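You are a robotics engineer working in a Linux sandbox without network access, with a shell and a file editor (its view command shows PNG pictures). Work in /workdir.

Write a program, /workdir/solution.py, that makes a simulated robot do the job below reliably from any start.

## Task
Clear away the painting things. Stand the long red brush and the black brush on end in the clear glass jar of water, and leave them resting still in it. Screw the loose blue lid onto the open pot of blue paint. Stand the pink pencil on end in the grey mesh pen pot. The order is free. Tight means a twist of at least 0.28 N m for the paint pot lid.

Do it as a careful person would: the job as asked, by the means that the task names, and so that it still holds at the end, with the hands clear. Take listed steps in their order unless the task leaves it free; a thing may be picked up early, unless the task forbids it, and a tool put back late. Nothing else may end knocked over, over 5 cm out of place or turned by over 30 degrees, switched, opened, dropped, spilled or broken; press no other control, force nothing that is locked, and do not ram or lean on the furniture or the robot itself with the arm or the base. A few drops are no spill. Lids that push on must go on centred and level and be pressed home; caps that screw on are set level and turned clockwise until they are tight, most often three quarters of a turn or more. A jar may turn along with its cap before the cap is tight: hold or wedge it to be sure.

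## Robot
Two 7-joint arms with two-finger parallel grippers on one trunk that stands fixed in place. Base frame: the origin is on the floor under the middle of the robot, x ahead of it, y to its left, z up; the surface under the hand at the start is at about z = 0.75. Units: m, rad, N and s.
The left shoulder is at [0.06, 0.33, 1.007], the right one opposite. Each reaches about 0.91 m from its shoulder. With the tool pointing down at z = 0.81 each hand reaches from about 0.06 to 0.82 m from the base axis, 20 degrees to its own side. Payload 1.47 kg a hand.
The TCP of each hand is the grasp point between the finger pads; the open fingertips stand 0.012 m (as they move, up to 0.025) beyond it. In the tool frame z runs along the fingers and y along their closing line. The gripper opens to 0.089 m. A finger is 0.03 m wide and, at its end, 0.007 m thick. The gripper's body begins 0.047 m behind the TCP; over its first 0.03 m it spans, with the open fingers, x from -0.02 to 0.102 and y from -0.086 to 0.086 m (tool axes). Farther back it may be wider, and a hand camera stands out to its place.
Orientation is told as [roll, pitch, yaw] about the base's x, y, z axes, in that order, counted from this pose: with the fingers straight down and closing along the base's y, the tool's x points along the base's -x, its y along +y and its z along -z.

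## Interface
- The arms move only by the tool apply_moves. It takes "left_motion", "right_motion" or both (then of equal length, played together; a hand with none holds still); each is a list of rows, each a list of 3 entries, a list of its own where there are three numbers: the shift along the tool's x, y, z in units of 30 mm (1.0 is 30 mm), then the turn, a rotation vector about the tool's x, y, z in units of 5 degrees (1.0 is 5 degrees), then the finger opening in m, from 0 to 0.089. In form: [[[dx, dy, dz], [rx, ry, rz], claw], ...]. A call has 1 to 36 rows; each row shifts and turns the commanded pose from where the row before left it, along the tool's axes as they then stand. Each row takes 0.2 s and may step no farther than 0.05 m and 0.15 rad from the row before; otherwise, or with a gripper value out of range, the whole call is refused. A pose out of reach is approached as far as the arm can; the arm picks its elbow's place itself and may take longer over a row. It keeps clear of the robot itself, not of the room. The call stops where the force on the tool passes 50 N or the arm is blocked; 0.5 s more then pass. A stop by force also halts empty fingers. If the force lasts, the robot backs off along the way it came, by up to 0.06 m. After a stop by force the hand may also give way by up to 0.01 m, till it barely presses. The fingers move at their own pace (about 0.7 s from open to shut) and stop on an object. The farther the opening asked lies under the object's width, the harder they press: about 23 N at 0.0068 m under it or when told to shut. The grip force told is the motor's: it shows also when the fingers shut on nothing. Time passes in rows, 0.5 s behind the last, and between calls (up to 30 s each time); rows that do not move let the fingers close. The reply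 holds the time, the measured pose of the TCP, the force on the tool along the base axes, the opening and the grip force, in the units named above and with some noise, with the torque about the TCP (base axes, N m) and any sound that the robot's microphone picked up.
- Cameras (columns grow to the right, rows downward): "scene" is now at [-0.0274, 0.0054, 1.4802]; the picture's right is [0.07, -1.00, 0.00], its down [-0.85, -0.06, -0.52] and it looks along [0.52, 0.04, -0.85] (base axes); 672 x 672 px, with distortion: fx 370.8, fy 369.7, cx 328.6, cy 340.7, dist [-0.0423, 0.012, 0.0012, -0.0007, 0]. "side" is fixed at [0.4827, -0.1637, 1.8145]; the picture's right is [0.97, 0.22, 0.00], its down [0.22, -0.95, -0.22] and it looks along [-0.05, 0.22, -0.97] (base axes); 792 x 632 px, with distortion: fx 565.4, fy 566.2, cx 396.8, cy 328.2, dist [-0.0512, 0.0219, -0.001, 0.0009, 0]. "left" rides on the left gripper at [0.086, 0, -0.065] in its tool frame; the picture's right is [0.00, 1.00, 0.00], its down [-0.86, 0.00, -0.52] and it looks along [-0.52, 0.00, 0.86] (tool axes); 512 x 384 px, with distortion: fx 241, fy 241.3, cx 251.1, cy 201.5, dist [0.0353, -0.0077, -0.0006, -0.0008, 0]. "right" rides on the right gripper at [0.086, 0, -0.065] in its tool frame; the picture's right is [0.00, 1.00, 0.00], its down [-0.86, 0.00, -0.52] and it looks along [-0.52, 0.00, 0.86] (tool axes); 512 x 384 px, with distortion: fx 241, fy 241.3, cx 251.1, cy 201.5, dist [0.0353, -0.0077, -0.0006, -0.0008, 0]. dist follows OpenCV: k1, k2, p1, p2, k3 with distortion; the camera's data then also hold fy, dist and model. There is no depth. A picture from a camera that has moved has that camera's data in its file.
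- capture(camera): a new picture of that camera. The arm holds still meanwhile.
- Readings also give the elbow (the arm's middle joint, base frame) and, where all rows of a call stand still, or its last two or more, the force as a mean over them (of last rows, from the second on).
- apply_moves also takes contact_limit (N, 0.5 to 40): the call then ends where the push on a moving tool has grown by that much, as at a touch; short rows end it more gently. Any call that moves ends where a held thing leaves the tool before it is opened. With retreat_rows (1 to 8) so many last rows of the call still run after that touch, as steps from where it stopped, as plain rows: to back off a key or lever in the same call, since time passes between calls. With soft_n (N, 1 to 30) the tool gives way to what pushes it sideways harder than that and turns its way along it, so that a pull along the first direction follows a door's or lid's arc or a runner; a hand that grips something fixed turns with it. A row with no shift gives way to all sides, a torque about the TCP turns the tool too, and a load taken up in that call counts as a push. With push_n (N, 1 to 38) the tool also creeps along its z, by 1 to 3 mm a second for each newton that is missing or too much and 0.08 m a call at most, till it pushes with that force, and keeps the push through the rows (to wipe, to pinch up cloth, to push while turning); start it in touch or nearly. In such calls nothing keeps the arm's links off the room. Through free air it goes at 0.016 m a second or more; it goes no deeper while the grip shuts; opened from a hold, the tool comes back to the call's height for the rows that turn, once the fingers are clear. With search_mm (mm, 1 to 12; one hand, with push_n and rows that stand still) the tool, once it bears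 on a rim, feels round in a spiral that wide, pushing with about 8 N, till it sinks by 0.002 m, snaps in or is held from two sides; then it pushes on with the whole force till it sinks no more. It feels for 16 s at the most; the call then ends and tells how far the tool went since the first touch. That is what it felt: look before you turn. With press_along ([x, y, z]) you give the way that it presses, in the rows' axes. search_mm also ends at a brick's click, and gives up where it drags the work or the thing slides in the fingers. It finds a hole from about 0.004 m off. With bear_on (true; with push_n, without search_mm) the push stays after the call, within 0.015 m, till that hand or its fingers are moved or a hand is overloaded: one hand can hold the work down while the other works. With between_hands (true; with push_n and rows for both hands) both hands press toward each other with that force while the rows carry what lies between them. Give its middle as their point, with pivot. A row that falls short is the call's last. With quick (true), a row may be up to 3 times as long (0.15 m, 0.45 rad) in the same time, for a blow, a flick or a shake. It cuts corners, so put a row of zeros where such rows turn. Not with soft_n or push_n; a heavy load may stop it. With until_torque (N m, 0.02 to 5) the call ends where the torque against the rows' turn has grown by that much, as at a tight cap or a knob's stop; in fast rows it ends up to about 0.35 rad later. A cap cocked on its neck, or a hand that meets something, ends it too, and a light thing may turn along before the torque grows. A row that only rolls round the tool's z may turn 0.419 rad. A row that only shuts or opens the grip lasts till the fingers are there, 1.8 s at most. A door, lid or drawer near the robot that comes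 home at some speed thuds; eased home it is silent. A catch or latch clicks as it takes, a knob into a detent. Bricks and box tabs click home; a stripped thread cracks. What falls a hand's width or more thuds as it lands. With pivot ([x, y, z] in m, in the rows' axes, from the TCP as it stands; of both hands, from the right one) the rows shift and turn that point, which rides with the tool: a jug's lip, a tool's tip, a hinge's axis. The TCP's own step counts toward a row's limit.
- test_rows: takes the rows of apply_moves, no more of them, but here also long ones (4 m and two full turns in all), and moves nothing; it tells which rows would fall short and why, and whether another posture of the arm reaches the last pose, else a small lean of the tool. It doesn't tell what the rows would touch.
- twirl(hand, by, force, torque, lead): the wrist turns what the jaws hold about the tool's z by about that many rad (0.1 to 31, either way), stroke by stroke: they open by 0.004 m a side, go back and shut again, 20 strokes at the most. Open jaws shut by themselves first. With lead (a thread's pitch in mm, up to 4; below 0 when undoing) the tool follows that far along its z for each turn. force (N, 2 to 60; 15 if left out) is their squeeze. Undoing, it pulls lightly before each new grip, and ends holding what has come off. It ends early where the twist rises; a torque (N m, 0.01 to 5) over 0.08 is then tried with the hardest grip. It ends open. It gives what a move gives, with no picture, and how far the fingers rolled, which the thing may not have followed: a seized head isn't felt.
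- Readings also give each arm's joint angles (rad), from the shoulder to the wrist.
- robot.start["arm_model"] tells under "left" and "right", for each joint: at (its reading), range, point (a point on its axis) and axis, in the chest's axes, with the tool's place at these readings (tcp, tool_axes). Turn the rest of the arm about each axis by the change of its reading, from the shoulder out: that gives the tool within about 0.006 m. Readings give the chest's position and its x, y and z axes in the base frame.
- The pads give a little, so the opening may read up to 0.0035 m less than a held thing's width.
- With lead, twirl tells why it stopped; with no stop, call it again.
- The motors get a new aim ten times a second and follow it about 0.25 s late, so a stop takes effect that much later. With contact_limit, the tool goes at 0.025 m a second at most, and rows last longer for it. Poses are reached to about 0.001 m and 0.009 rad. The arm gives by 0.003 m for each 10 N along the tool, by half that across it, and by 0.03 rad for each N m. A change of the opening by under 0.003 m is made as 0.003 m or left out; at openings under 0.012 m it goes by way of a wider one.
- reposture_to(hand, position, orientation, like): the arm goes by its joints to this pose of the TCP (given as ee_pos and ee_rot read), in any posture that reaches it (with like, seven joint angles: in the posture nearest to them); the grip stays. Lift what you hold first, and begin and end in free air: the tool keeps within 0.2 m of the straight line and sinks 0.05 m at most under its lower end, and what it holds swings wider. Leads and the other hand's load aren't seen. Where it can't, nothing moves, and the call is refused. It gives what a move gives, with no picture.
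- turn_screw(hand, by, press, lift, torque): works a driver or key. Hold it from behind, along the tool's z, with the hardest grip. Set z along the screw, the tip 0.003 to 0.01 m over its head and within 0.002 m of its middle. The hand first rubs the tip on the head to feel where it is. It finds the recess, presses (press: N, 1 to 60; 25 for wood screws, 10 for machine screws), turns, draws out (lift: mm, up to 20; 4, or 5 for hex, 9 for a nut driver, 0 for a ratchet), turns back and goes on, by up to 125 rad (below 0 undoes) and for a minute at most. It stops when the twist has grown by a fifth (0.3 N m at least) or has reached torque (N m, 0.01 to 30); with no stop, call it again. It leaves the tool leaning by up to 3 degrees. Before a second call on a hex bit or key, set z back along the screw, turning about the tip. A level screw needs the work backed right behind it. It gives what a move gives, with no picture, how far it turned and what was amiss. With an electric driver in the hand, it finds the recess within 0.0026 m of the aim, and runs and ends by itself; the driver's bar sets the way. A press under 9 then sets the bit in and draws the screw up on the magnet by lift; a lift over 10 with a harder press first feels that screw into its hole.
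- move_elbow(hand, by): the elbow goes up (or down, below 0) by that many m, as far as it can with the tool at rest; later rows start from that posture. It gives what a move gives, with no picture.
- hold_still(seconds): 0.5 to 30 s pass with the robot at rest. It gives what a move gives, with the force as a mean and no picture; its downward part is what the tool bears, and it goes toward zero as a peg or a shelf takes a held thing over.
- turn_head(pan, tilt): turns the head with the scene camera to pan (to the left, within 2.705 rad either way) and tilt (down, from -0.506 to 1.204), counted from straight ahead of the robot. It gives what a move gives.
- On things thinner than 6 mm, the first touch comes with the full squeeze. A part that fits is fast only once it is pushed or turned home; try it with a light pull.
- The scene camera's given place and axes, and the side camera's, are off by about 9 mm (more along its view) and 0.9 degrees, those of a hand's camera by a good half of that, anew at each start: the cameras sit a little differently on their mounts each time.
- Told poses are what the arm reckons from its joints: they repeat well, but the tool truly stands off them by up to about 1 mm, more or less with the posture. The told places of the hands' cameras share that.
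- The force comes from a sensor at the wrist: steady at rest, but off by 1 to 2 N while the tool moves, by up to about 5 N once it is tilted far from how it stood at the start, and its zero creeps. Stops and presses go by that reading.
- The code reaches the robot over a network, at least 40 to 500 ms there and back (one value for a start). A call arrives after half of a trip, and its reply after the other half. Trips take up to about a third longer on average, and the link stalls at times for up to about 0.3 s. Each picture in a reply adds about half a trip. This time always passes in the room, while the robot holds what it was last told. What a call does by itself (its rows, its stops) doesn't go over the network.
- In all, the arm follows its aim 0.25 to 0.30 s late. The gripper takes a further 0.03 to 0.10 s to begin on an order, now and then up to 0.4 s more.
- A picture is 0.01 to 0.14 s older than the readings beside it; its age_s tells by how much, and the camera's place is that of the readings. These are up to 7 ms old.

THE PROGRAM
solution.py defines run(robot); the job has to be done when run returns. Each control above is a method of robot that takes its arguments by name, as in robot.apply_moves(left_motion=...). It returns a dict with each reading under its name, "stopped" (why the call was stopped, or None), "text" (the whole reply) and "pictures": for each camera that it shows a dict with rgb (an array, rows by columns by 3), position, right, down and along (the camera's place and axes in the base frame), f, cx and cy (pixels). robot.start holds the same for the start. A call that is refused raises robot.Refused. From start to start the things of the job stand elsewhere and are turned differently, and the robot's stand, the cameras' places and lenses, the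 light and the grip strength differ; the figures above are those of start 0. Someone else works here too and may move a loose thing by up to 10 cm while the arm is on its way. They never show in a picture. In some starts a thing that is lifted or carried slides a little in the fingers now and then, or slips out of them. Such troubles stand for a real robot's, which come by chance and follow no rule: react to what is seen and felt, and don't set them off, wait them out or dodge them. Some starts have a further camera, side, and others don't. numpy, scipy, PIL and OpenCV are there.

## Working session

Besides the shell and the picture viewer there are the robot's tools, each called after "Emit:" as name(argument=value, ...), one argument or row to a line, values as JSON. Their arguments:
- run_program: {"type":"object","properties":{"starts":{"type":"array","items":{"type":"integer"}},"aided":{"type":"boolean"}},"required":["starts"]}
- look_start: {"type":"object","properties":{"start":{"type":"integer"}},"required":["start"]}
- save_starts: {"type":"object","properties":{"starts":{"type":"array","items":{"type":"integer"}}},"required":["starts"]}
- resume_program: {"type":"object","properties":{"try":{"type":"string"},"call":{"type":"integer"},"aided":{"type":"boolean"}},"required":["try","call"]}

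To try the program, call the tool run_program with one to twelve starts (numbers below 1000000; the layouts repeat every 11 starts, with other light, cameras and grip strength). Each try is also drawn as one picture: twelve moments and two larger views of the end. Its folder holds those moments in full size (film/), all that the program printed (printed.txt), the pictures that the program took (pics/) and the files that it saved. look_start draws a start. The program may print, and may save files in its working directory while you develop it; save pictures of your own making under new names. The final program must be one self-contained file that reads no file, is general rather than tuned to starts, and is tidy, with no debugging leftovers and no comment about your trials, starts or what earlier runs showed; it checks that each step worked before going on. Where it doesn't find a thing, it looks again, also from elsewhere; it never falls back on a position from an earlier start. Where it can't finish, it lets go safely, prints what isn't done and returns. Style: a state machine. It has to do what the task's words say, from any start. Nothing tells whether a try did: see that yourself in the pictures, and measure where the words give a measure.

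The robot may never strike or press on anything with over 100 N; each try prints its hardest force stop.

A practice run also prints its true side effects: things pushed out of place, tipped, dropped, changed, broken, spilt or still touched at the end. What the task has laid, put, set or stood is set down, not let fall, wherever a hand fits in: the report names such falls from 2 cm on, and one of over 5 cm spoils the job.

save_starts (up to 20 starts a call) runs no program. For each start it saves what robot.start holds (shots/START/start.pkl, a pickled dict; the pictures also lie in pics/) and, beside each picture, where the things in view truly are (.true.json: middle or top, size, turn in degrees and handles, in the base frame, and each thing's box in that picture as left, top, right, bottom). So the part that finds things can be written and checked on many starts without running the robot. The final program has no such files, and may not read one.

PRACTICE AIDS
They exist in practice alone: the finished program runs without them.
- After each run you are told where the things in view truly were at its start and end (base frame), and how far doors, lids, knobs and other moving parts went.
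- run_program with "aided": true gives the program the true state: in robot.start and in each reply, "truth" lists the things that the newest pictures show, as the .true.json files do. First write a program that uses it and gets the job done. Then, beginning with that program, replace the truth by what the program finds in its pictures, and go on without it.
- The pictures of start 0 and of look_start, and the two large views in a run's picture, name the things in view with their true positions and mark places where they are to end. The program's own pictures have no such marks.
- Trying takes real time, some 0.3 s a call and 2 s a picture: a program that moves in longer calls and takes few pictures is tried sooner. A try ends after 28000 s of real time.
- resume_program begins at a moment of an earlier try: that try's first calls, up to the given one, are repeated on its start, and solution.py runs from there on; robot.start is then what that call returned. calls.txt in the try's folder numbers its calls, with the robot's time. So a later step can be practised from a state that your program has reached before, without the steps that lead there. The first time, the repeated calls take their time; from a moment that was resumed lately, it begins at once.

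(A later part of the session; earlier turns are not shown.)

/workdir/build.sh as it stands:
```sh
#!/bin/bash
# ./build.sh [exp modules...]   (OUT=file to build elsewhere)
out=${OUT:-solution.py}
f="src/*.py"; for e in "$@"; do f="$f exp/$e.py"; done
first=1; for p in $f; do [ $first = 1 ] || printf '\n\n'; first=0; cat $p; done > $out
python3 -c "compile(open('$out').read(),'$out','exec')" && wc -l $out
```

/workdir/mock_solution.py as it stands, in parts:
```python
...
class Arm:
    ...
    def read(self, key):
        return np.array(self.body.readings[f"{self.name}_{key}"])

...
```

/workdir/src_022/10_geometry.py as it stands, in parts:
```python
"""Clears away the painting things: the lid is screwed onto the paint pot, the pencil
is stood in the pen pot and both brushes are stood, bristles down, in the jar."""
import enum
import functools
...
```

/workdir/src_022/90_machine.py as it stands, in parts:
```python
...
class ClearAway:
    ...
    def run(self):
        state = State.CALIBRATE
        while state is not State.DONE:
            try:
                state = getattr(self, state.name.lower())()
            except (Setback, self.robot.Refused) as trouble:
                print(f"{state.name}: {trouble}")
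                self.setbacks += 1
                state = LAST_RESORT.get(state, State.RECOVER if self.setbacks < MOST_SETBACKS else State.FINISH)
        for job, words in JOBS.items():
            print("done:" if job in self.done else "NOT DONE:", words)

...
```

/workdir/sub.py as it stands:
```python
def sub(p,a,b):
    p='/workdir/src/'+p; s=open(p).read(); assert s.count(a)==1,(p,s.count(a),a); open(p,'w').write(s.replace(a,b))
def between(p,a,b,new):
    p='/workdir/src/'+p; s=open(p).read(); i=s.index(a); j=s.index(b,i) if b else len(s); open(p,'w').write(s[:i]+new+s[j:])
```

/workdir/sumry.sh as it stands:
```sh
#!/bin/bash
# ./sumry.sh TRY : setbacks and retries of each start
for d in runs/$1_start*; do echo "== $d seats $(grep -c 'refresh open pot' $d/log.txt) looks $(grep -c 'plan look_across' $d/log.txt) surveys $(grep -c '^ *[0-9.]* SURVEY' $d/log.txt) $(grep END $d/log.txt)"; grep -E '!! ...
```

Emit:
run_program(
  starts=[56,57,58,59,60,61,62,63,64,65,66],
)

```text
start 56: the program ran to its end; ended at 486 s after 271 calls; force stops 0; side effects: none; picture: runs/023_start56/film.png
truly, at the start (base frame, m): art brush middle [0.589, 0.292, 0.755], turned -98.0 degrees; rinsing jar middle [0.496, -0.029, 0.794], turned -99.0 degrees; paste brush middle [0.503, -0.431, 0.754], turned -5.0 degrees; paint pot middle [0.642, 0.085, 0.775], turned 152.0 degrees; coloured pencil middle [0.697, -0.035, 0.753], turned -33.0 degrees; pen pot middle [0.566, -0.221, 0.799], turned -149.0 degrees; paint pot lid middle [0.5, 0.15, 0.756], turned -90.0 degrees
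truly, at the end (base frame, m): art brush middle [0.522, -0.042, 0.851], turned 145.0 degrees; rinsing jar middle [0.496, -0.029, 0.794], turned -99.0 degrees; paste brush middle [0.5, -0.048, 0.832], turned 125.0 degrees; paint pot middle [0.646, 0.081, 0.775], turned 125.0 degrees; coloured pencil middle [0.569, -0.213, 0.815], turned -100.0 degrees; pen pot middle [0.566, -0.221, 0.799], turned -149.0 degrees
truly, parts that move: black binder clip upper wire turns from 0 (shut) to 160 (open) degrees: -0 at the start, -0 to -0 on the way, -0 at the end; black binder clip jaw turns from 0 (shut) to 38 (open) degrees: -0 at the start, -0 to -0 on the way, -0 at the end; black binder clip lower wire turns from 0 (shut) to 160 (open) degrees: -0 at the start, -0 to -0 on the way, -0 at the end; hot glue rod slides from 0 (shut) to 45 (open) mm: 0 at the start, 0 to 0 on the way, 0 at the end
the lid is tight at a twist of 0.43 N m
STAND_STICK: the right arm was stopped: stopped (right hand): the held thing left the tool; the commanded pose is now the measured one
done: screw the lid tight onto the paint pot
done: stand the pencil in the pen pot
done: stand the black brush in the jar
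done: stand the red brush in the jar

start 57: the program ran to its end; ended at 337 s after 232 calls; force stops 0; side effects: none; picture: runs/023_start57/film.png
truly, at the start (base frame, m): art brush middle [0.624, 0.241, 0.755], turned 137.0 degrees; rinsing jar middle [0.669, -0.089, 0.794], turned 104.0 degrees; paste brush middle [0.63, -0.512, 0.754], turned -43.0 degrees; paint pot middle [0.555, -0.061, 0.775], turned 73.0 degrees; coloured pencil middle [0.746, -0.196, 0.753], turned -27.0 degrees; pen pot middle [0.604, -0.33, 0.799], turned -2.0 degrees; paint pot lid middle [0.55, 0.1, 0.756], turned -90.0 degrees
truly, at the end (base frame, m): art brush middle [0.667, -0.06, 0.852], turned -99.0 degrees; rinsing jar middle [0.669, -0.089, 0.794], turned 104.0 degrees; paste brush middle [0.681, -0.074, 0.831], turned -111.0 degrees; paint pot middle [0.558, -0.066, 0.775], turned 58.0 degrees; coloured pencil middle [0.609, -0.323, 0.815], turned -119.0 degrees; pen pot middle [0.604, -0.33, 0.799], turned -2.0 degrees
truly, parts that move: black binder clip jaw turns from 0 (shut) to 38 (open) degrees: -0 at the start, -0 to -0 on the way, -0 at the end; black binder clip upper wire turns from 0 (shut) to 160 (open) degrees: -0 at the start, -0 to -0 on the way, -0 at the end; black binder clip lower wire turns from 0 (shut) to 160 (open) degrees: -0 at the start, -0 to -0 on the way, -0 at the end; hot glue rod slides from 0 (shut) to 45 (open) mm: 0 at the start, 0 to 0 on the way, 0 at the end; glue gun switch slides from 0 (shut) to 8 (open) mm: 0 at the start, 0 to 0 on the way, 0 at the end; glue gun trigger slides from 0 (shut) to 10 (open) mm: -0 at the start, -0 to -0 on the way, -0 at the end
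the lid is tight at a twist of 0.49 N m
done: screw the lid tight onto the paint pot
done: stand the pencil in the pen pot
done: stand the black brush in the jar
done: stand the red brush in the jar

start 58: the program ran to its end; ended at 380 s after 229 calls; force stops 0; side effects: none; picture: runs/023_start58/film.png
truly, at the start (base frame, m): art brush middle [0.564, 0.3, 0.755], turned 51.0 degrees; rinsing jar middle [0.695, -0.025, 0.794], turned -170.0 degrees; paste brush middle [0.542, -0.378, 0.754], turned 133.0 degrees; paint pot middle [0.435, -0.009, 0.775], turned 68.0 degrees; coloured pencil middle [0.688, -0.178, 0.753], turned -143.0 degrees; pen pot middle [0.417, -0.242, 0.799], turned 93.0 degrees; paint pot lid middle [0.5, 0.15, 0.756], turned -90.0 degrees
truly, at the end (base frame, m): art brush middle [0.715, -0.005, 0.853], turned -115.0 degrees; rinsing jar middle [0.695, -0.025, 0.794], turned -170.0 degrees; paste brush middle [0.695, -0.007, 0.831], turned -98.0 degrees; paint pot middle [0.438, -0.011, 0.775], turned 52.0 degrees; coloured pencil middle [0.417, -0.252, 0.817], turned -83.0 degrees; pen pot middle [0.417, -0.242, 0.799], turned 93.0 degrees
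truly, parts that move: black binder clip upper wire turns from 0 (shut) to 160 (open) degrees: -0 at the start, -0 to -0 on the way, -0 at the end; black binder clip jaw turns from 0 (shut) to 38 (open) degrees: -0 at the start, -0 to -0 on the way, -0 at the end; black binder clip lower wire turns from 0 (shut) to 160 (open) degrees: -0 at the start, -0 to -0 on the way, -0 at the end; hot glue rod slides from 0 (shut) to 45 (open) mm: 0 at the start, 0 to 0 on the way, 0 at the end; glue gun trigger slides from 0 (shut) to 10 (open) mm: -0 at the start, -0 to -0 on the way, -0 at the end
the lid is tight at a twist of 0.49 N m
done: screw the lid tight onto the paint pot
done: stand the pencil in the pen pot
done: stand the black brush in the jar
done: stand the red brush in the jar

start 59: the program ran to its end; ended at 352 s after 227 calls; force stops 0; side effects: none; picture: runs/023_start59/film.png
truly, at the start (base frame, m): art brush middle [0.595, 0.184, 0.755], turned -14.0 degrees; rinsing jar middle [0.506, -0.05, 0.794], turned -168.0 degrees; paste brush middle [0.641, -0.309, 0.754], turned 35.0 degrees; paint pot middle [0.68, 0.031, 0.775], turned 68.0 degrees; coloured pencil middle [0.724, -0.159, 0.753], turned 3.0 degrees; pen pot middle [0.499, -0.211, 0.799], turned -76.0 degrees; paint pot lid middle [0.55, 0.1, 0.756], turned -90.0 degrees
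truly, at the end (base frame, m): art brush middle [0.527, -0.07, 0.851], turned 129.0 degrees; rinsing jar middle [0.506, -0.05, 0.794], turned -168.0 degrees; paste brush middle [0.514, -0.067, 0.831], turned 132.0 degrees; paint pot middle [0.682, 0.03, 0.775], turned 55.0 degrees; coloured pencil middle [0.496, -0.204, 0.815], turned -75.0 degrees; pen pot middle [0.499, -0.211, 0.799], turned -76.0 degrees
truly, parts that move: black binder clip jaw turns from 0 (shut) to 38 (open) degrees: -0 at the start, -0 to -0 on the way, -0 at the end; black binder clip upper wire turns from 0 (shut) to 160 (open) degrees: -0 at the start, -0 to -0 on the way, -0 at the end; black binder clip lower wire turns from 0 (shut) to 160 (open) degrees: -0 at the start, -0 to -0 on the way, -0 at the end; hot glue rod slides from 0 (shut) to 45 (open) mm: 0 at the start, 0 to 0 on the way, 0 at the end; glue gun switch slides from 0 (shut) to 8 (open) mm: 0 at the start, 0 to 0 on the way, 0 at the end
the lid is tight at a twist of 0.45 N m
done: screw the lid tight onto the paint pot
done: stand the pencil in the pen pot
done: stand the black brush in the jar
done: stand the red brush in the jar

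start 60: the program ran to its end; ended at 396 s after 257 calls; force stops 0; side effects: none; picture: runs/023_start60/film.png
truly, at the start (base frame, m): art brush middle [0.538, 0.423, 0.755], turned 93.0 degrees; rinsing jar middle [0.601, 0.029, 0.794], turned 52.0 degrees; paste brush middle [0.446, -0.266, 0.754], turned -133.0 degrees; paint pot middle [0.462, 0.041, 0.775], turned 93.0 degrees; coloured pencil middle [0.693, -0.139, 0.753], turned 5.0 degrees; pen pot middle [0.441, -0.092, 0.799], turned -64.0 degrees; paint pot lid middle [0.5, 0.2, 0.756], turned -90.0 degrees
truly, at the end (base frame, m): art brush middle [0.623, 0.011, 0.851], turned 148.0 degrees; rinsing jar middle [0.601, 0.029, 0.794], turned 52.0 degrees; paste brush middle [0.6, 0.047, 0.831], turned -75.0 degrees; paint pot middle [0.463, 0.039, 0.775], turned 88.0 degrees; coloured pencil middle [0.439, -0.084, 0.815], turned -80.0 degrees; pen pot middle [0.441, -0.092, 0.799], turned -64.0 degrees
truly, parts that move: black binder clip upper wire turns from 0 (shut) to 160 (open) degrees: -0 at the start, -0 to -0 on the way, -0 at the end; black binder clip jaw turns from 0 (shut) to 38 (open) degrees: -0 at the start, -0 to -0 on the way, -0 at the end; black binder clip lower wire turns from 0 (shut) to 160 (open) degrees: -0 at the start, -0 to -0 on the way, -0 at the end
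the lid is tight at a twist of 0.45 N m
TAKE_STICK: the left arm was stopped: stopped in row 4 (left hand): the held thing left the tool; the commanded pose is now the measured one
done: screw the lid tight onto the paint pot
done: stand the pencil in the pen pot
done: stand the black brush in the jar
done: stand the red brush in the jar

start 61: the program ran to its end; ended at 371 s after 249 calls; force stops 0; side effects: none; picture: runs/023_start61/film.png
truly, at the start (base frame, m): art brush middle [0.656, 0.194, 0.755], turned -4.0 degrees; rinsing jar middle [0.533, -0.192, 0.794], turned 69.0 degrees; paste brush middle [0.517, -0.507, 0.754], turned -15.0 degrees; paint pot middle [0.529, -0.029, 0.775], turned 31.0 degrees; coloured pencil middle [0.752, -0.223, 0.753], turned 66.0 degrees; pen pot middle [0.607, -0.412, 0.799], turned 81.0 degrees
truly, at the end (base frame, m): art brush middle [0.527, -0.22, 0.851], turned 83.0 degrees; rinsing jar middle [0.533, -0.192, 0.794], turned 69.0 degrees; paste brush middle [0.541, -0.175, 0.831], turned -105.0 degrees; paint pot middle [0.532, -0.03, 0.775], turned 14.0 degrees; coloured pencil middle [0.614, -0.406, 0.815], turned -124.0 degrees; pen pot middle [0.607, -0.412, 0.799], turned 81.0 degrees
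truly, parts that move: black binder clip jaw turns from 0 (shut) to 38 (open) degrees: -0 at the start, -0 to -0 on the way, -0 at the end; black binder clip upper wire turns from 0 (shut) to 160 (open) degrees: -0 at the start, -0 to -0 on the way, -0 at the end; hot glue rod slides from 0 (shut) to 45 (open) mm: 0 at the start, 0 to 0 on the way, 0 at the end; glue gun switch slides from 0 (shut) to 8 (open) mm: 0 at the start, 0 to 0 on the way, 0 at the end; black binder clip lower wire turns from 0 (shut) to 160 (open) degrees: -0 at the start, -0 to -0 on the way, -0 at the end; glue gun trigger slides from 0 (shut) to 10 (open) mm: -0 at the start, -0 to -0 on the way, -0 at the end
the lid is tight at a twist of 0.49 N m
done: screw the lid tight onto the paint pot
done: stand the pencil in the pen pot
done: stand the black brush in the jar
done: stand the red brush in the jar

start 62: the program ran to its end; ended at 392 s after 227 calls; force stops 0; side effects: none; picture: runs/023_start62/film.png
truly, at the start (base frame, m): art brush middle [0.589, 0.325, 0.755], turned 140.0 degrees; rinsing jar middle [0.541, 0.112, 0.794], turned -32.0 degrees; paste brush middle [0.349, -0.348, 0.754], turned 99.0 degrees; paint pot middle [0.375, 0.041, 0.775], turned -140.0 degrees; coloured pencil middle [0.6, -0.134, 0.753], turned -138.0 degrees; pen pot middle [0.421, -0.175, 0.799], turned 29.0 degrees; paint pot lid middle [0.45, 0.15, 0.756], turned -90.0 degrees
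truly, at the end (base frame, m): art brush middle [0.57, 0.108, 0.851], turned 165.0 degrees; rinsing jar middle [0.541, 0.112, 0.794], turned -32.0 degrees; paste brush middle [0.557, 0.101, 0.831], turned 163.0 degrees; paint pot middle [0.378, 0.037, 0.775], turned -160.0 degrees; coloured pencil middle [0.426, -0.184, 0.817], turned -62.0 degrees; pen pot middle [0.421, -0.175, 0.799], turned 29.0 degrees
truly, parts that move: black binder clip upper wire turns from 0 (shut) to 160 (open) degrees: -0 at the start, -0 to -0 on the way, -0 at the end; black binder clip jaw turns from 0 (shut) to 38 (open) degrees: -0 at the start, -0 to -0 on the way, -0 at the end; black binder clip lower wire turns from 0 (shut) to 160 (open) degrees: -0 at the start, -0 to -0 on the way, -0 at the end
the lid is tight at a twist of 0.46 N m
done: screw the lid tight onto the paint pot
done: stand the pencil in the pen pot
done: stand the black brush in the jar
done: stand the red brush in the jar

start 63: the program ran to its end; ended at 391 s after 233 calls; force stops 0; side effects: none; picture: runs/023_start63/film.png
truly, at the start (base frame, m): art brush middle [0.516, 0.374, 0.755], turned -162.0 degrees; rinsing jar middle [0.548, 0.021, 0.794], turned -39.0 degrees; paste brush middle [0.371, -0.052, 0.754], turned 53.0 degrees; paint pot middle [0.392, 0.093, 0.775], turned 125.0 degrees; coloured pencil middle [0.605, -0.087, 0.753], turned 2.0 degrees; pen pot middle [0.457, -0.271, 0.799], turned 2.0 degrees; paint pot lid middle [0.45, 0.2, 0.756], turned -90.0 degrees
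truly, at the end (base frame, m): art brush middle [0.543, -0.007, 0.851], turned 85.0 degrees; rinsing jar middle [0.548, 0.021, 0.794], turned -39.0 degrees; paste brush middle [0.552, 0.003, 0.831], turned 89.0 degrees; paint pot middle [0.392, 0.091, 0.775], turned 106.0 degrees; coloured pencil middle [0.455, -0.279, 0.815], turned 82.0 degrees; pen pot middle [0.457, -0.271, 0.799], turned 2.0 degrees
truly, parts that move: black binder clip upper wire turns from 0 (shut) to 160 (open) degrees: -0 at the start, -0 to -0 on the way, -0 at the end; black binder clip jaw turns from 0 (shut) to 38 (open) degrees: -0 at the start, -0 to -0 on the way, -0 at the end; black binder clip lower wire turns from 0 (shut) to 160 (open) degrees: -0 at the start, -0 to -0 on the way, -0 at the end
the lid is tight at a twist of 0.50 N m
done: screw the lid tight onto the paint pot
done: stand the pencil in the pen pot
done: stand the black brush in the jar
done: stand the red brush in the jar

start 64: the program ran to its end; ended at 317 s after 217 calls; force stops 0; side effects: none; picture: runs/023_start64/film.png
truly, at the start (base frame, m): art brush middle [0.544, 0.334, 0.755], turned 170.0 degrees; rinsing jar middle [0.631, 0.051, 0.794], turned 174.0 degrees; paste brush middle [0.531, -0.249, 0.754], turned 71.0 degrees; paint pot middle [0.483, 0.069, 0.775], turned 36.0 degrees; coloured pencil middle [0.673, -0.076, 0.753], turned 60.0 degrees; pen pot middle [0.376, -0.125, 0.799], turned 66.0 degrees; paint pot lid middle [0.45, 0.2, 0.756], turned -90.0 degrees
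truly, at the end (base frame, m): art brush middle [0.66, 0.046, 0.851], turned 160.0 degrees; rinsing jar middle [0.631, 0.051, 0.794], turned 173.0 degrees; paste brush middle [0.647, 0.041, 0.831], turned 156.0 degrees; paint pot middle [0.484, 0.069, 0.775], turned 33.0 degrees; coloured pencil middle [0.382, -0.131, 0.815], turned 121.0 degrees; pen pot middle [0.376, -0.125, 0.799], turned 66.0 degrees
truly, parts that move: black binder clip upper wire turns from 0 (shut) to 160 (open) degrees: -0 at the start, -0 to -0 on the way, -0 at the end; black binder clip jaw turns from 0 (shut) to 38 (open) degrees: -0 at the start, -0 to -0 on the way, -0 at the end; black binder clip lower wire turns from 0 (shut) to 160 (open) degrees: -0 at the start, -0 to -0 on the way, -0 at the end; hot glue rod slides from 0 (shut) to 45 (open) mm: 0 at the start, 0 to 0 on the way, 0 at the end; glue gun switch slides from 0 (shut) to 8 (open) mm: 0 at the start, 0 to 0 on the way, 0 at the end; glue gun trigger slides from 0 (shut) to 10 (open) mm: -0 at the start, -0 to -0 on the way, -0 at the end
the lid is tight at a twist of 0.48 N m
done: screw the lid tight onto the paint pot
done: stand the pencil in the pen pot
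done: stand the black brush in the jar
done: stand the red brush in the jar

start 65: the program ran to its end; ended at 500 s after 277 calls; force stops 0; side effects: none; picture: runs/023_start65/film.png
truly, at the start (base frame, m): art brush middle [0.444, 0.431, 0.755], turned -44.0 degrees; rinsing jar middle [0.501, 0.025, 0.794], turned 127.0 degrees; paste brush middle [0.644, -0.319, 0.754], turned -178.0 degrees; paint pot middle [0.639, 0.13, 0.775], turned 135.0 degrees; coloured pencil middle [0.656, -0.124, 0.753], turned 136.0 degrees; pen pot middle [0.486, -0.323, 0.799], turned -103.0 degrees; paint pot lid middle [0.5, 0.2, 0.756], turned -90.0 degrees
truly, at the end (base frame, m): art brush middle [0.529, 0.031, 0.852], turned -159.0 degrees; rinsing jar middle [0.501, 0.025, 0.794], turned 127.0 degrees; paste brush middle [0.517, 0.035, 0.831], turned -159.0 degrees; paint pot middle [0.641, 0.129, 0.775], turned 131.0 degrees; coloured pencil middle [0.492, -0.302, 0.823], turned 80.0 degrees; pen pot middle [0.486, -0.323, 0.799], turned -103.0 degrees
truly, parts that move: black binder clip upper wire turns from 0 (shut) to 160 (open) degrees: -0 at the start, -0 to -0 on the way, -0 at the end; black binder clip jaw turns from 0 (shut) to 38 (open) degrees: -0 at the start, -0 to -0 on the way, -0 at the end; black binder clip lower wire turns from 0 (shut) to 160 (open) degrees: -0 at the start, -0 to -0 on the way, -0 at the end; hot glue rod slides from 0 (shut) to 45 (open) mm: 0 at the start, 0 to 0 on the way, 0 at the end; glue gun trigger slides from 0 (shut) to 10 (open) mm: -0 at the start, -0 to -0 on the way, -0 at the end
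the lid is tight at a twist of 0.47 N m
STAND_STICK: found no way to the jar
TAKE_STICK: the fingers do not reach the table beside the black brush
done: screw the lid tight onto the paint pot
done: stand the pencil in the pen pot
done: stand the black brush in the jar
done: stand the red brush in the jar

start 66: the program ran to its end; ended at 461 s after 287 calls; force stops 0; side effects: none; picture: runs/023_start66/film.png
truly, at the start (base frame, m): art brush middle [0.508, 0.383, 0.755], turned 42.0 degrees; rinsing jar middle [0.44, 0.105, 0.794], turned 127.0 degrees; paste brush middle [0.569, -0.177, 0.754], turned 178.0 degrees; paint pot middle [0.689, 0.089, 0.775], turned 27.0 degrees; coloured pencil middle [0.718, -0.114, 0.753], turned -123.0 degrees; pen pot middle [0.574, -0.26, 0.799], turned -142.0 degrees; paint pot lid middle [0.5, 0.2, 0.756], turned -90.0 degrees
truly, at the end (base frame, m): art brush middle [0.453, 0.131, 0.851], turned -107.0 degrees; rinsing jar middle [0.44, 0.105, 0.794], turned 127.0 degrees; paste brush middle [0.435, 0.123, 0.831], turned -96.0 degrees; paint pot middle [0.695, 0.084, 0.775], turned 4.0 degrees; coloured pencil middle [0.579, -0.251, 0.817], turned 79.0 degrees; pen pot middle [0.574, -0.26, 0.799], turned -142.0 degrees
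truly, parts that move: black binder clip upper wire turns from 0 (shut) to 160 (open) degrees: -0 at the start, -0 to -0 on the way, -0 at the end; black binder clip jaw turns from 0 (shut) to 38 (open) degrees: -0 at the start, -0 to -0 on the way, -0 at the end; black binder clip lower wire turns from 0 (shut) to 160 (open) degrees: -0 at the start, -0 to -0 on the way, -0 at the end; hot glue rod slides from 0 (shut) to 45 (open) mm: 0 at the start, 0 to 0 on the way, 0 at the end; glue gun switch slides from 0 (shut) to 8 (open) mm: 0 at the start, 0 to 0 on the way, 0 at the end; glue gun trigger slides from 0 (shut) to 10 (open) mm: -0 at the start, -0 to -0 on the way, -0 at the end
the lid is tight at a twist of 0.52 N m
TAKE_STICK: the right arm was stopped: stopped in row 4 (right hand): the held thing left the tool; the commanded pose is now the measured one
done: screw the lid tight onto the paint pot
done: stand the pencil in the pen pot
done: stand the black brush in the jar
done: stand the red brush in the jar
```

```bash
cd /workdir; ./sumry.sh 023 | grep -v refused; sed -n '/TAKE_STICK black/,$p' runs/023_start65/log.txt | grep -v '   view' | head -48 | cut -c1-200; sed 's/ *1 seed.*over edge/ /' mock_a.txt | grep -v '^[0-9]*: *[0-9/]* min [-0-9.]* y [0-9.]* z [0-9.]*; shifts ./. *$' | cut -c1-260; wc -l mock_a.txt
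```

```text
== runs/023_start56 seats 1 looks 3 surveys 3  486.1 END cpu 47
 300.9    sound 175 heard: thud
 302.6 !! Setback('the right arm was stopped: stopped (right hand): the held thing left the tool; the commanded pose is now the measured one')
== runs/023_start57 seats 1 looks 3 surveys 2  337.1 END cpu 37
== runs/023_start58 seats 1 looks 3 surveys 2  380.1 END cpu 37
== runs/023_start59 seats 1 looks 3 surveys 2  351.9 END cpu 38
== runs/023_start60 seats 1 looks 3 surveys 3  395.6 END cpu 46
 282.9 !! Setback('the left arm was stopped: stopped in row 4 (left hand): the held thing left the tool; the commanded pose is now the measured one')
== runs/023_start61 seats 1 looks 3 surveys 2  370.8 END cpu 46
== runs/023_start62 seats 1 looks 3 surveys 2  391.9 END cpu 36
== runs/023_start63 seats 1 looks 3 surveys 2  390.5 END cpu 47
== runs/023_start64 seats 1 looks 3 surveys 2  317.2 END cpu 35
== runs/023_start65 seats 1 looks 4 surveys 4  500.0 END cpu 56
 259.8    noplan stand 0 [] []
 259.8 !! Setback('found no way to the jar')
 320.9 !! Setback('the fingers do not reach the table beside the black brush')
== runs/023_start66 seats 1 looks 3 surveys 4  460.5 END cpu 54
 223.7 SHIFT_STICK black brush call 152 cpu 22
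 294.8 !! Setback('the right arm was stopped: stopped in row 4 (right hand): the held thing left the tool; the commanded pose is now the measured one')
 222.3 TAKE_STICK black brush call 135 cpu 21
 230.5    plan reach_for right n 6 rank 0 cost 1.91 route 1.38 [0.11 0.   0.   0.  ]
 230.5        refresh black brush True black brush [-5.1 -0.9  0. ]
 241.7        touch sank 14.1 calls 3 F [-0.3 -0.6  2.9] at [-18.5  22.2]
 245.2 STAND_STICK black brush call 146 cpu 22
 252.8    plan stand right n 86 rank 0 cost 2.28 route 1.84 [5.9341 0.     0.    ]
 256.6    plan look_across left n 53 rank 0 cost 2.51 route 2.31 [0.522 0.165 0.95 ]
 256.6        find_held 0.47 foot-guess [ 4.5  0.  -2.4]
 256.6        refresh jar True jar [ 0.4 -1.8]
 259.8    noplan stand 0 [] []
 259.8 !! Setback('found no way to the jar')
 259.8 RECOVER black brush call 153 cpu 25
 268.8    plan lay_down right n 39 rank 0 cost 1.91 route 1.46 [ 0.59   -0.09    0.9021]
 268.8        refresh None False
 281.5 CALIBRATE black brush call 163 cpu 26
 281.5 SURVEY black brush call 163 cpu 26
 297.0    scene jar [0.5   0.023] pen pot [ 0.487 -0.321] closed pot [0.642 0.129] | pencil [ 0.492 -0.303]UP black brush [ 0.574 -0.089] red brush [0.442 0.433]
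 297.0 CHOOSE black brush call 173 cpu 33
 297.0 TAKE_STICK black brush call 173 cpu 33
 307.7    plan reach_for right n 6 rank 0 cost 0.71 route 0.28 [0.116 0.    0.    0.   ]
 307.7        refresh black brush True black brush [-4.1 -1.5  0. ]
 320.9        touch sank 11.1 calls 4 F [ 0.3 -0.3  2. ] at [50.  37.5]
 320.9 !! Setback('the fingers do not reach the table beside the black brush')
 320.9 RECOVER black brush call 182 cpu 34
 337.5 CALIBRATE black brush call 187 cpu 34
 337.5 SURVEY black brush call 187 cpu 34
 353.7    scene jar [0.502 0.026] pen pot [ 0.487 -0.321] closed pot [0.642 0.128] | pencil [ 0.49 -0.31]UP black brush [ 0.518 -0.066] red brush [0.44  0.434]
 353.7 CHOOSE black brush call 197 cpu 42
 353.7 TAKE_STICK black brush call 197 cpu 42
 367.1    plan reach_for left n 6 rank 0 cost 0.59 route 0.00 [0.116 0.    0.    0.   ]
 367.1        refresh black brush True black brush [ 1.2 -2.3  0. ]
 378.6        touch sank 13.4 calls 3 F [ 1.  -0.6  1.6] at [ 5.9 -5.9]
 381.9 STAND_STICK black brush call 208 cpu 43
 388.3    plan stand left n 88 rank 0 cost 1.35 route 0.96 [0.3491 0.     0.    ]
 392.9    plan look_across right n 49 rank 0 cost 1.89 route 1.66 [ 0.5217 -0.1129  0.95  ]
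 392.9        find_held 0.54 foot-guess [ 0.9  0.  -3.3]
 392.9        refresh jar True jar [-0.1 -1.7]
 409.1 CHECK_STICK black brush call 223 cpu 46
 411.4        find_standing 1.11 [0.6, 0.51]
 414.9        find_standing 1.11 [0.6, 0.51]
 414.9 CHOOSE black brush call 229 cpu 46
 414.9 TAKE_STICK red brush call 229 cpu 46
 421.3    plan reach_for left n 6 rank 0 cost 0.34 route 0.00 [0.126 0.    0.    0.   ]
 421.3        refresh red brush True red brush [ 4.1 -5.   0. ]
 432.3        touch sank 12.9 calls 3 F [-0.1  0.2  2.1] at [26.1  4.3]
 435.6 STAND_STICK red brush call 240 cpu 47
 439.9    plan stand left n 16 rank 0 cost 1.96 route 1.40 [ 0.3491 -0.014   0.4363]
 443.4    plan look_across right n 17 rank 0 cost 2.17 route 1.98 [ 0.5492 -0.1624  0.9931]
208:  1 NOT DONE: stand the pencil in the pen pot; 9 SHIFT_STICK: no hand gets at the pencil;  0/129 min 0.13 y 0.47 z 0.32; shifts 9/1 
217:  1 NOT DONE: stand the pencil in the pen pot; 9 SHIFT_STICK: no hand gets at the pencil;  0/133 min 0.04 y 0.40 z 0.30; shifts 9/0 
57 mock_a.txt
```

```bash
cd /workdir && OUT=/tmp/plain.py ./build.sh && python3 -m pyflakes /tmp/plain.py 2>&1 | head; python3 - <<'E'
import ast,re,collections
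s=open('/tmp/plain.py').read(); t=ast.parse(s)
c=collections.Counter(re.findall(r'[A-Za-z_]\w*',s))
for n in ast.walk(t):
    names=[]
    if isinstance(n,(ast.FunctionDef,ast.ClassDef)): names=[n.name]
    if isinstance(n,ast.Name) and isinstance(n.ctx,ast.Store): names=[n.id]
    if isinstance(n,ast.Attribute) and isinstance(n.ctx,ast.Store): names=[n.attr]
    if isinstance(n,ast.alias): names=[n.asname or n.name]
    for x in names:
        if c[x]<2: print('once',x)
for f in ast.walk(t):
    if isinstance(f,ast.FunctionDef):
        loads={n.id for n in ast.walk(f) if isinstance(n,ast.Name) and isinstance(n.ctx,ast.Load)}
        st={n.id for n in ast.walk(f) if isinstance(n,ast.Name) and isinstance(n.ctx,ast.Store)}|{a.arg for a in f.args.args}
        u=st-loads-{'_','self'}
        if u: print(f.name,'unused',u)
E
sed -n 272,282p src/75_lid.py; tail -4 mock_a.txt; for s in 208 217; do tail -1 mock/$s/log.txt | grep -o "'pencil[^}]*" | cut -c1-50; done
```

```text
2115 /tmp/plain.py
python3.13: No module named pyflakes
once choose
once take_lid
once turn_lid_over
once seat_lid
once inspect_lid
once take_lid_off
once shift_pot
once return_pot
once take_stick
once shift_stick
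once stand_stick
once check_stick
once finish
                    found += [(hold.cost + turn.cost, *place[:2]) for hold, turn in self._tightening_plans(place)[:1]]
            if found:
                return np.array(min(found)[1:])
        raise Setback("there is no room for the hands at the paint pot")

    def move_pot(self, place):
        """Takes the pot by its body and moves it, level and barely off the table, to the place."""
        name = self.pot_name

        def routes():
            found = []
257:  1 seed 257 cpu 12 over edge 0/182 min 0.07 y 0.42 z 0.32; shifts 0/0 
258:  1 seed 258 cpu 12 over edge 0/162 min 0.09 y 0.45 z 0.37; shifts 0/0 
259:  1 seed 259 cpu 14 over edge 11/173 min 0.01 y 0.39 z 0.32; shifts 1/0 
256:  1 seed 256 cpu 55 over edge 0/172 min 0.06 y 0.30 z 0.27; shifts 0/1 
'pencil': [[0.75, -0.06], [0.79, 0.08]], 'black br
'pencil': [[0.74, 0.0], [0.82, 0.13]], 'jar': [[0.
```

```bash
cd /workdir && python3 - <<'E'
from sub import *
between('10_geometry.py','"""Clears away','import enum','''"""Clears away the painting things.

The lid is screwed onto the paint pot, the pencil is stood in the pen pot and both brushes are stood, bristles down,
in the jar. Everything is found with the hands' cameras. ClearAway, at the end of the file, is the state machine:
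each step is checked by sight or by touch, and after a setback it looks the table over afresh and goes on from there.
"""
''')
sub('90_machine.py','''            except (Setback, self.robot.Refused) as trouble:
''','''            except (Setback, self.robot.Refused, ArithmeticError, LookupError, ValueError, cv2.error) as trouble:
''')
E
awk 'length>120' src/*.py; ./build.sh trace
```

```text
2228 solution.py
```

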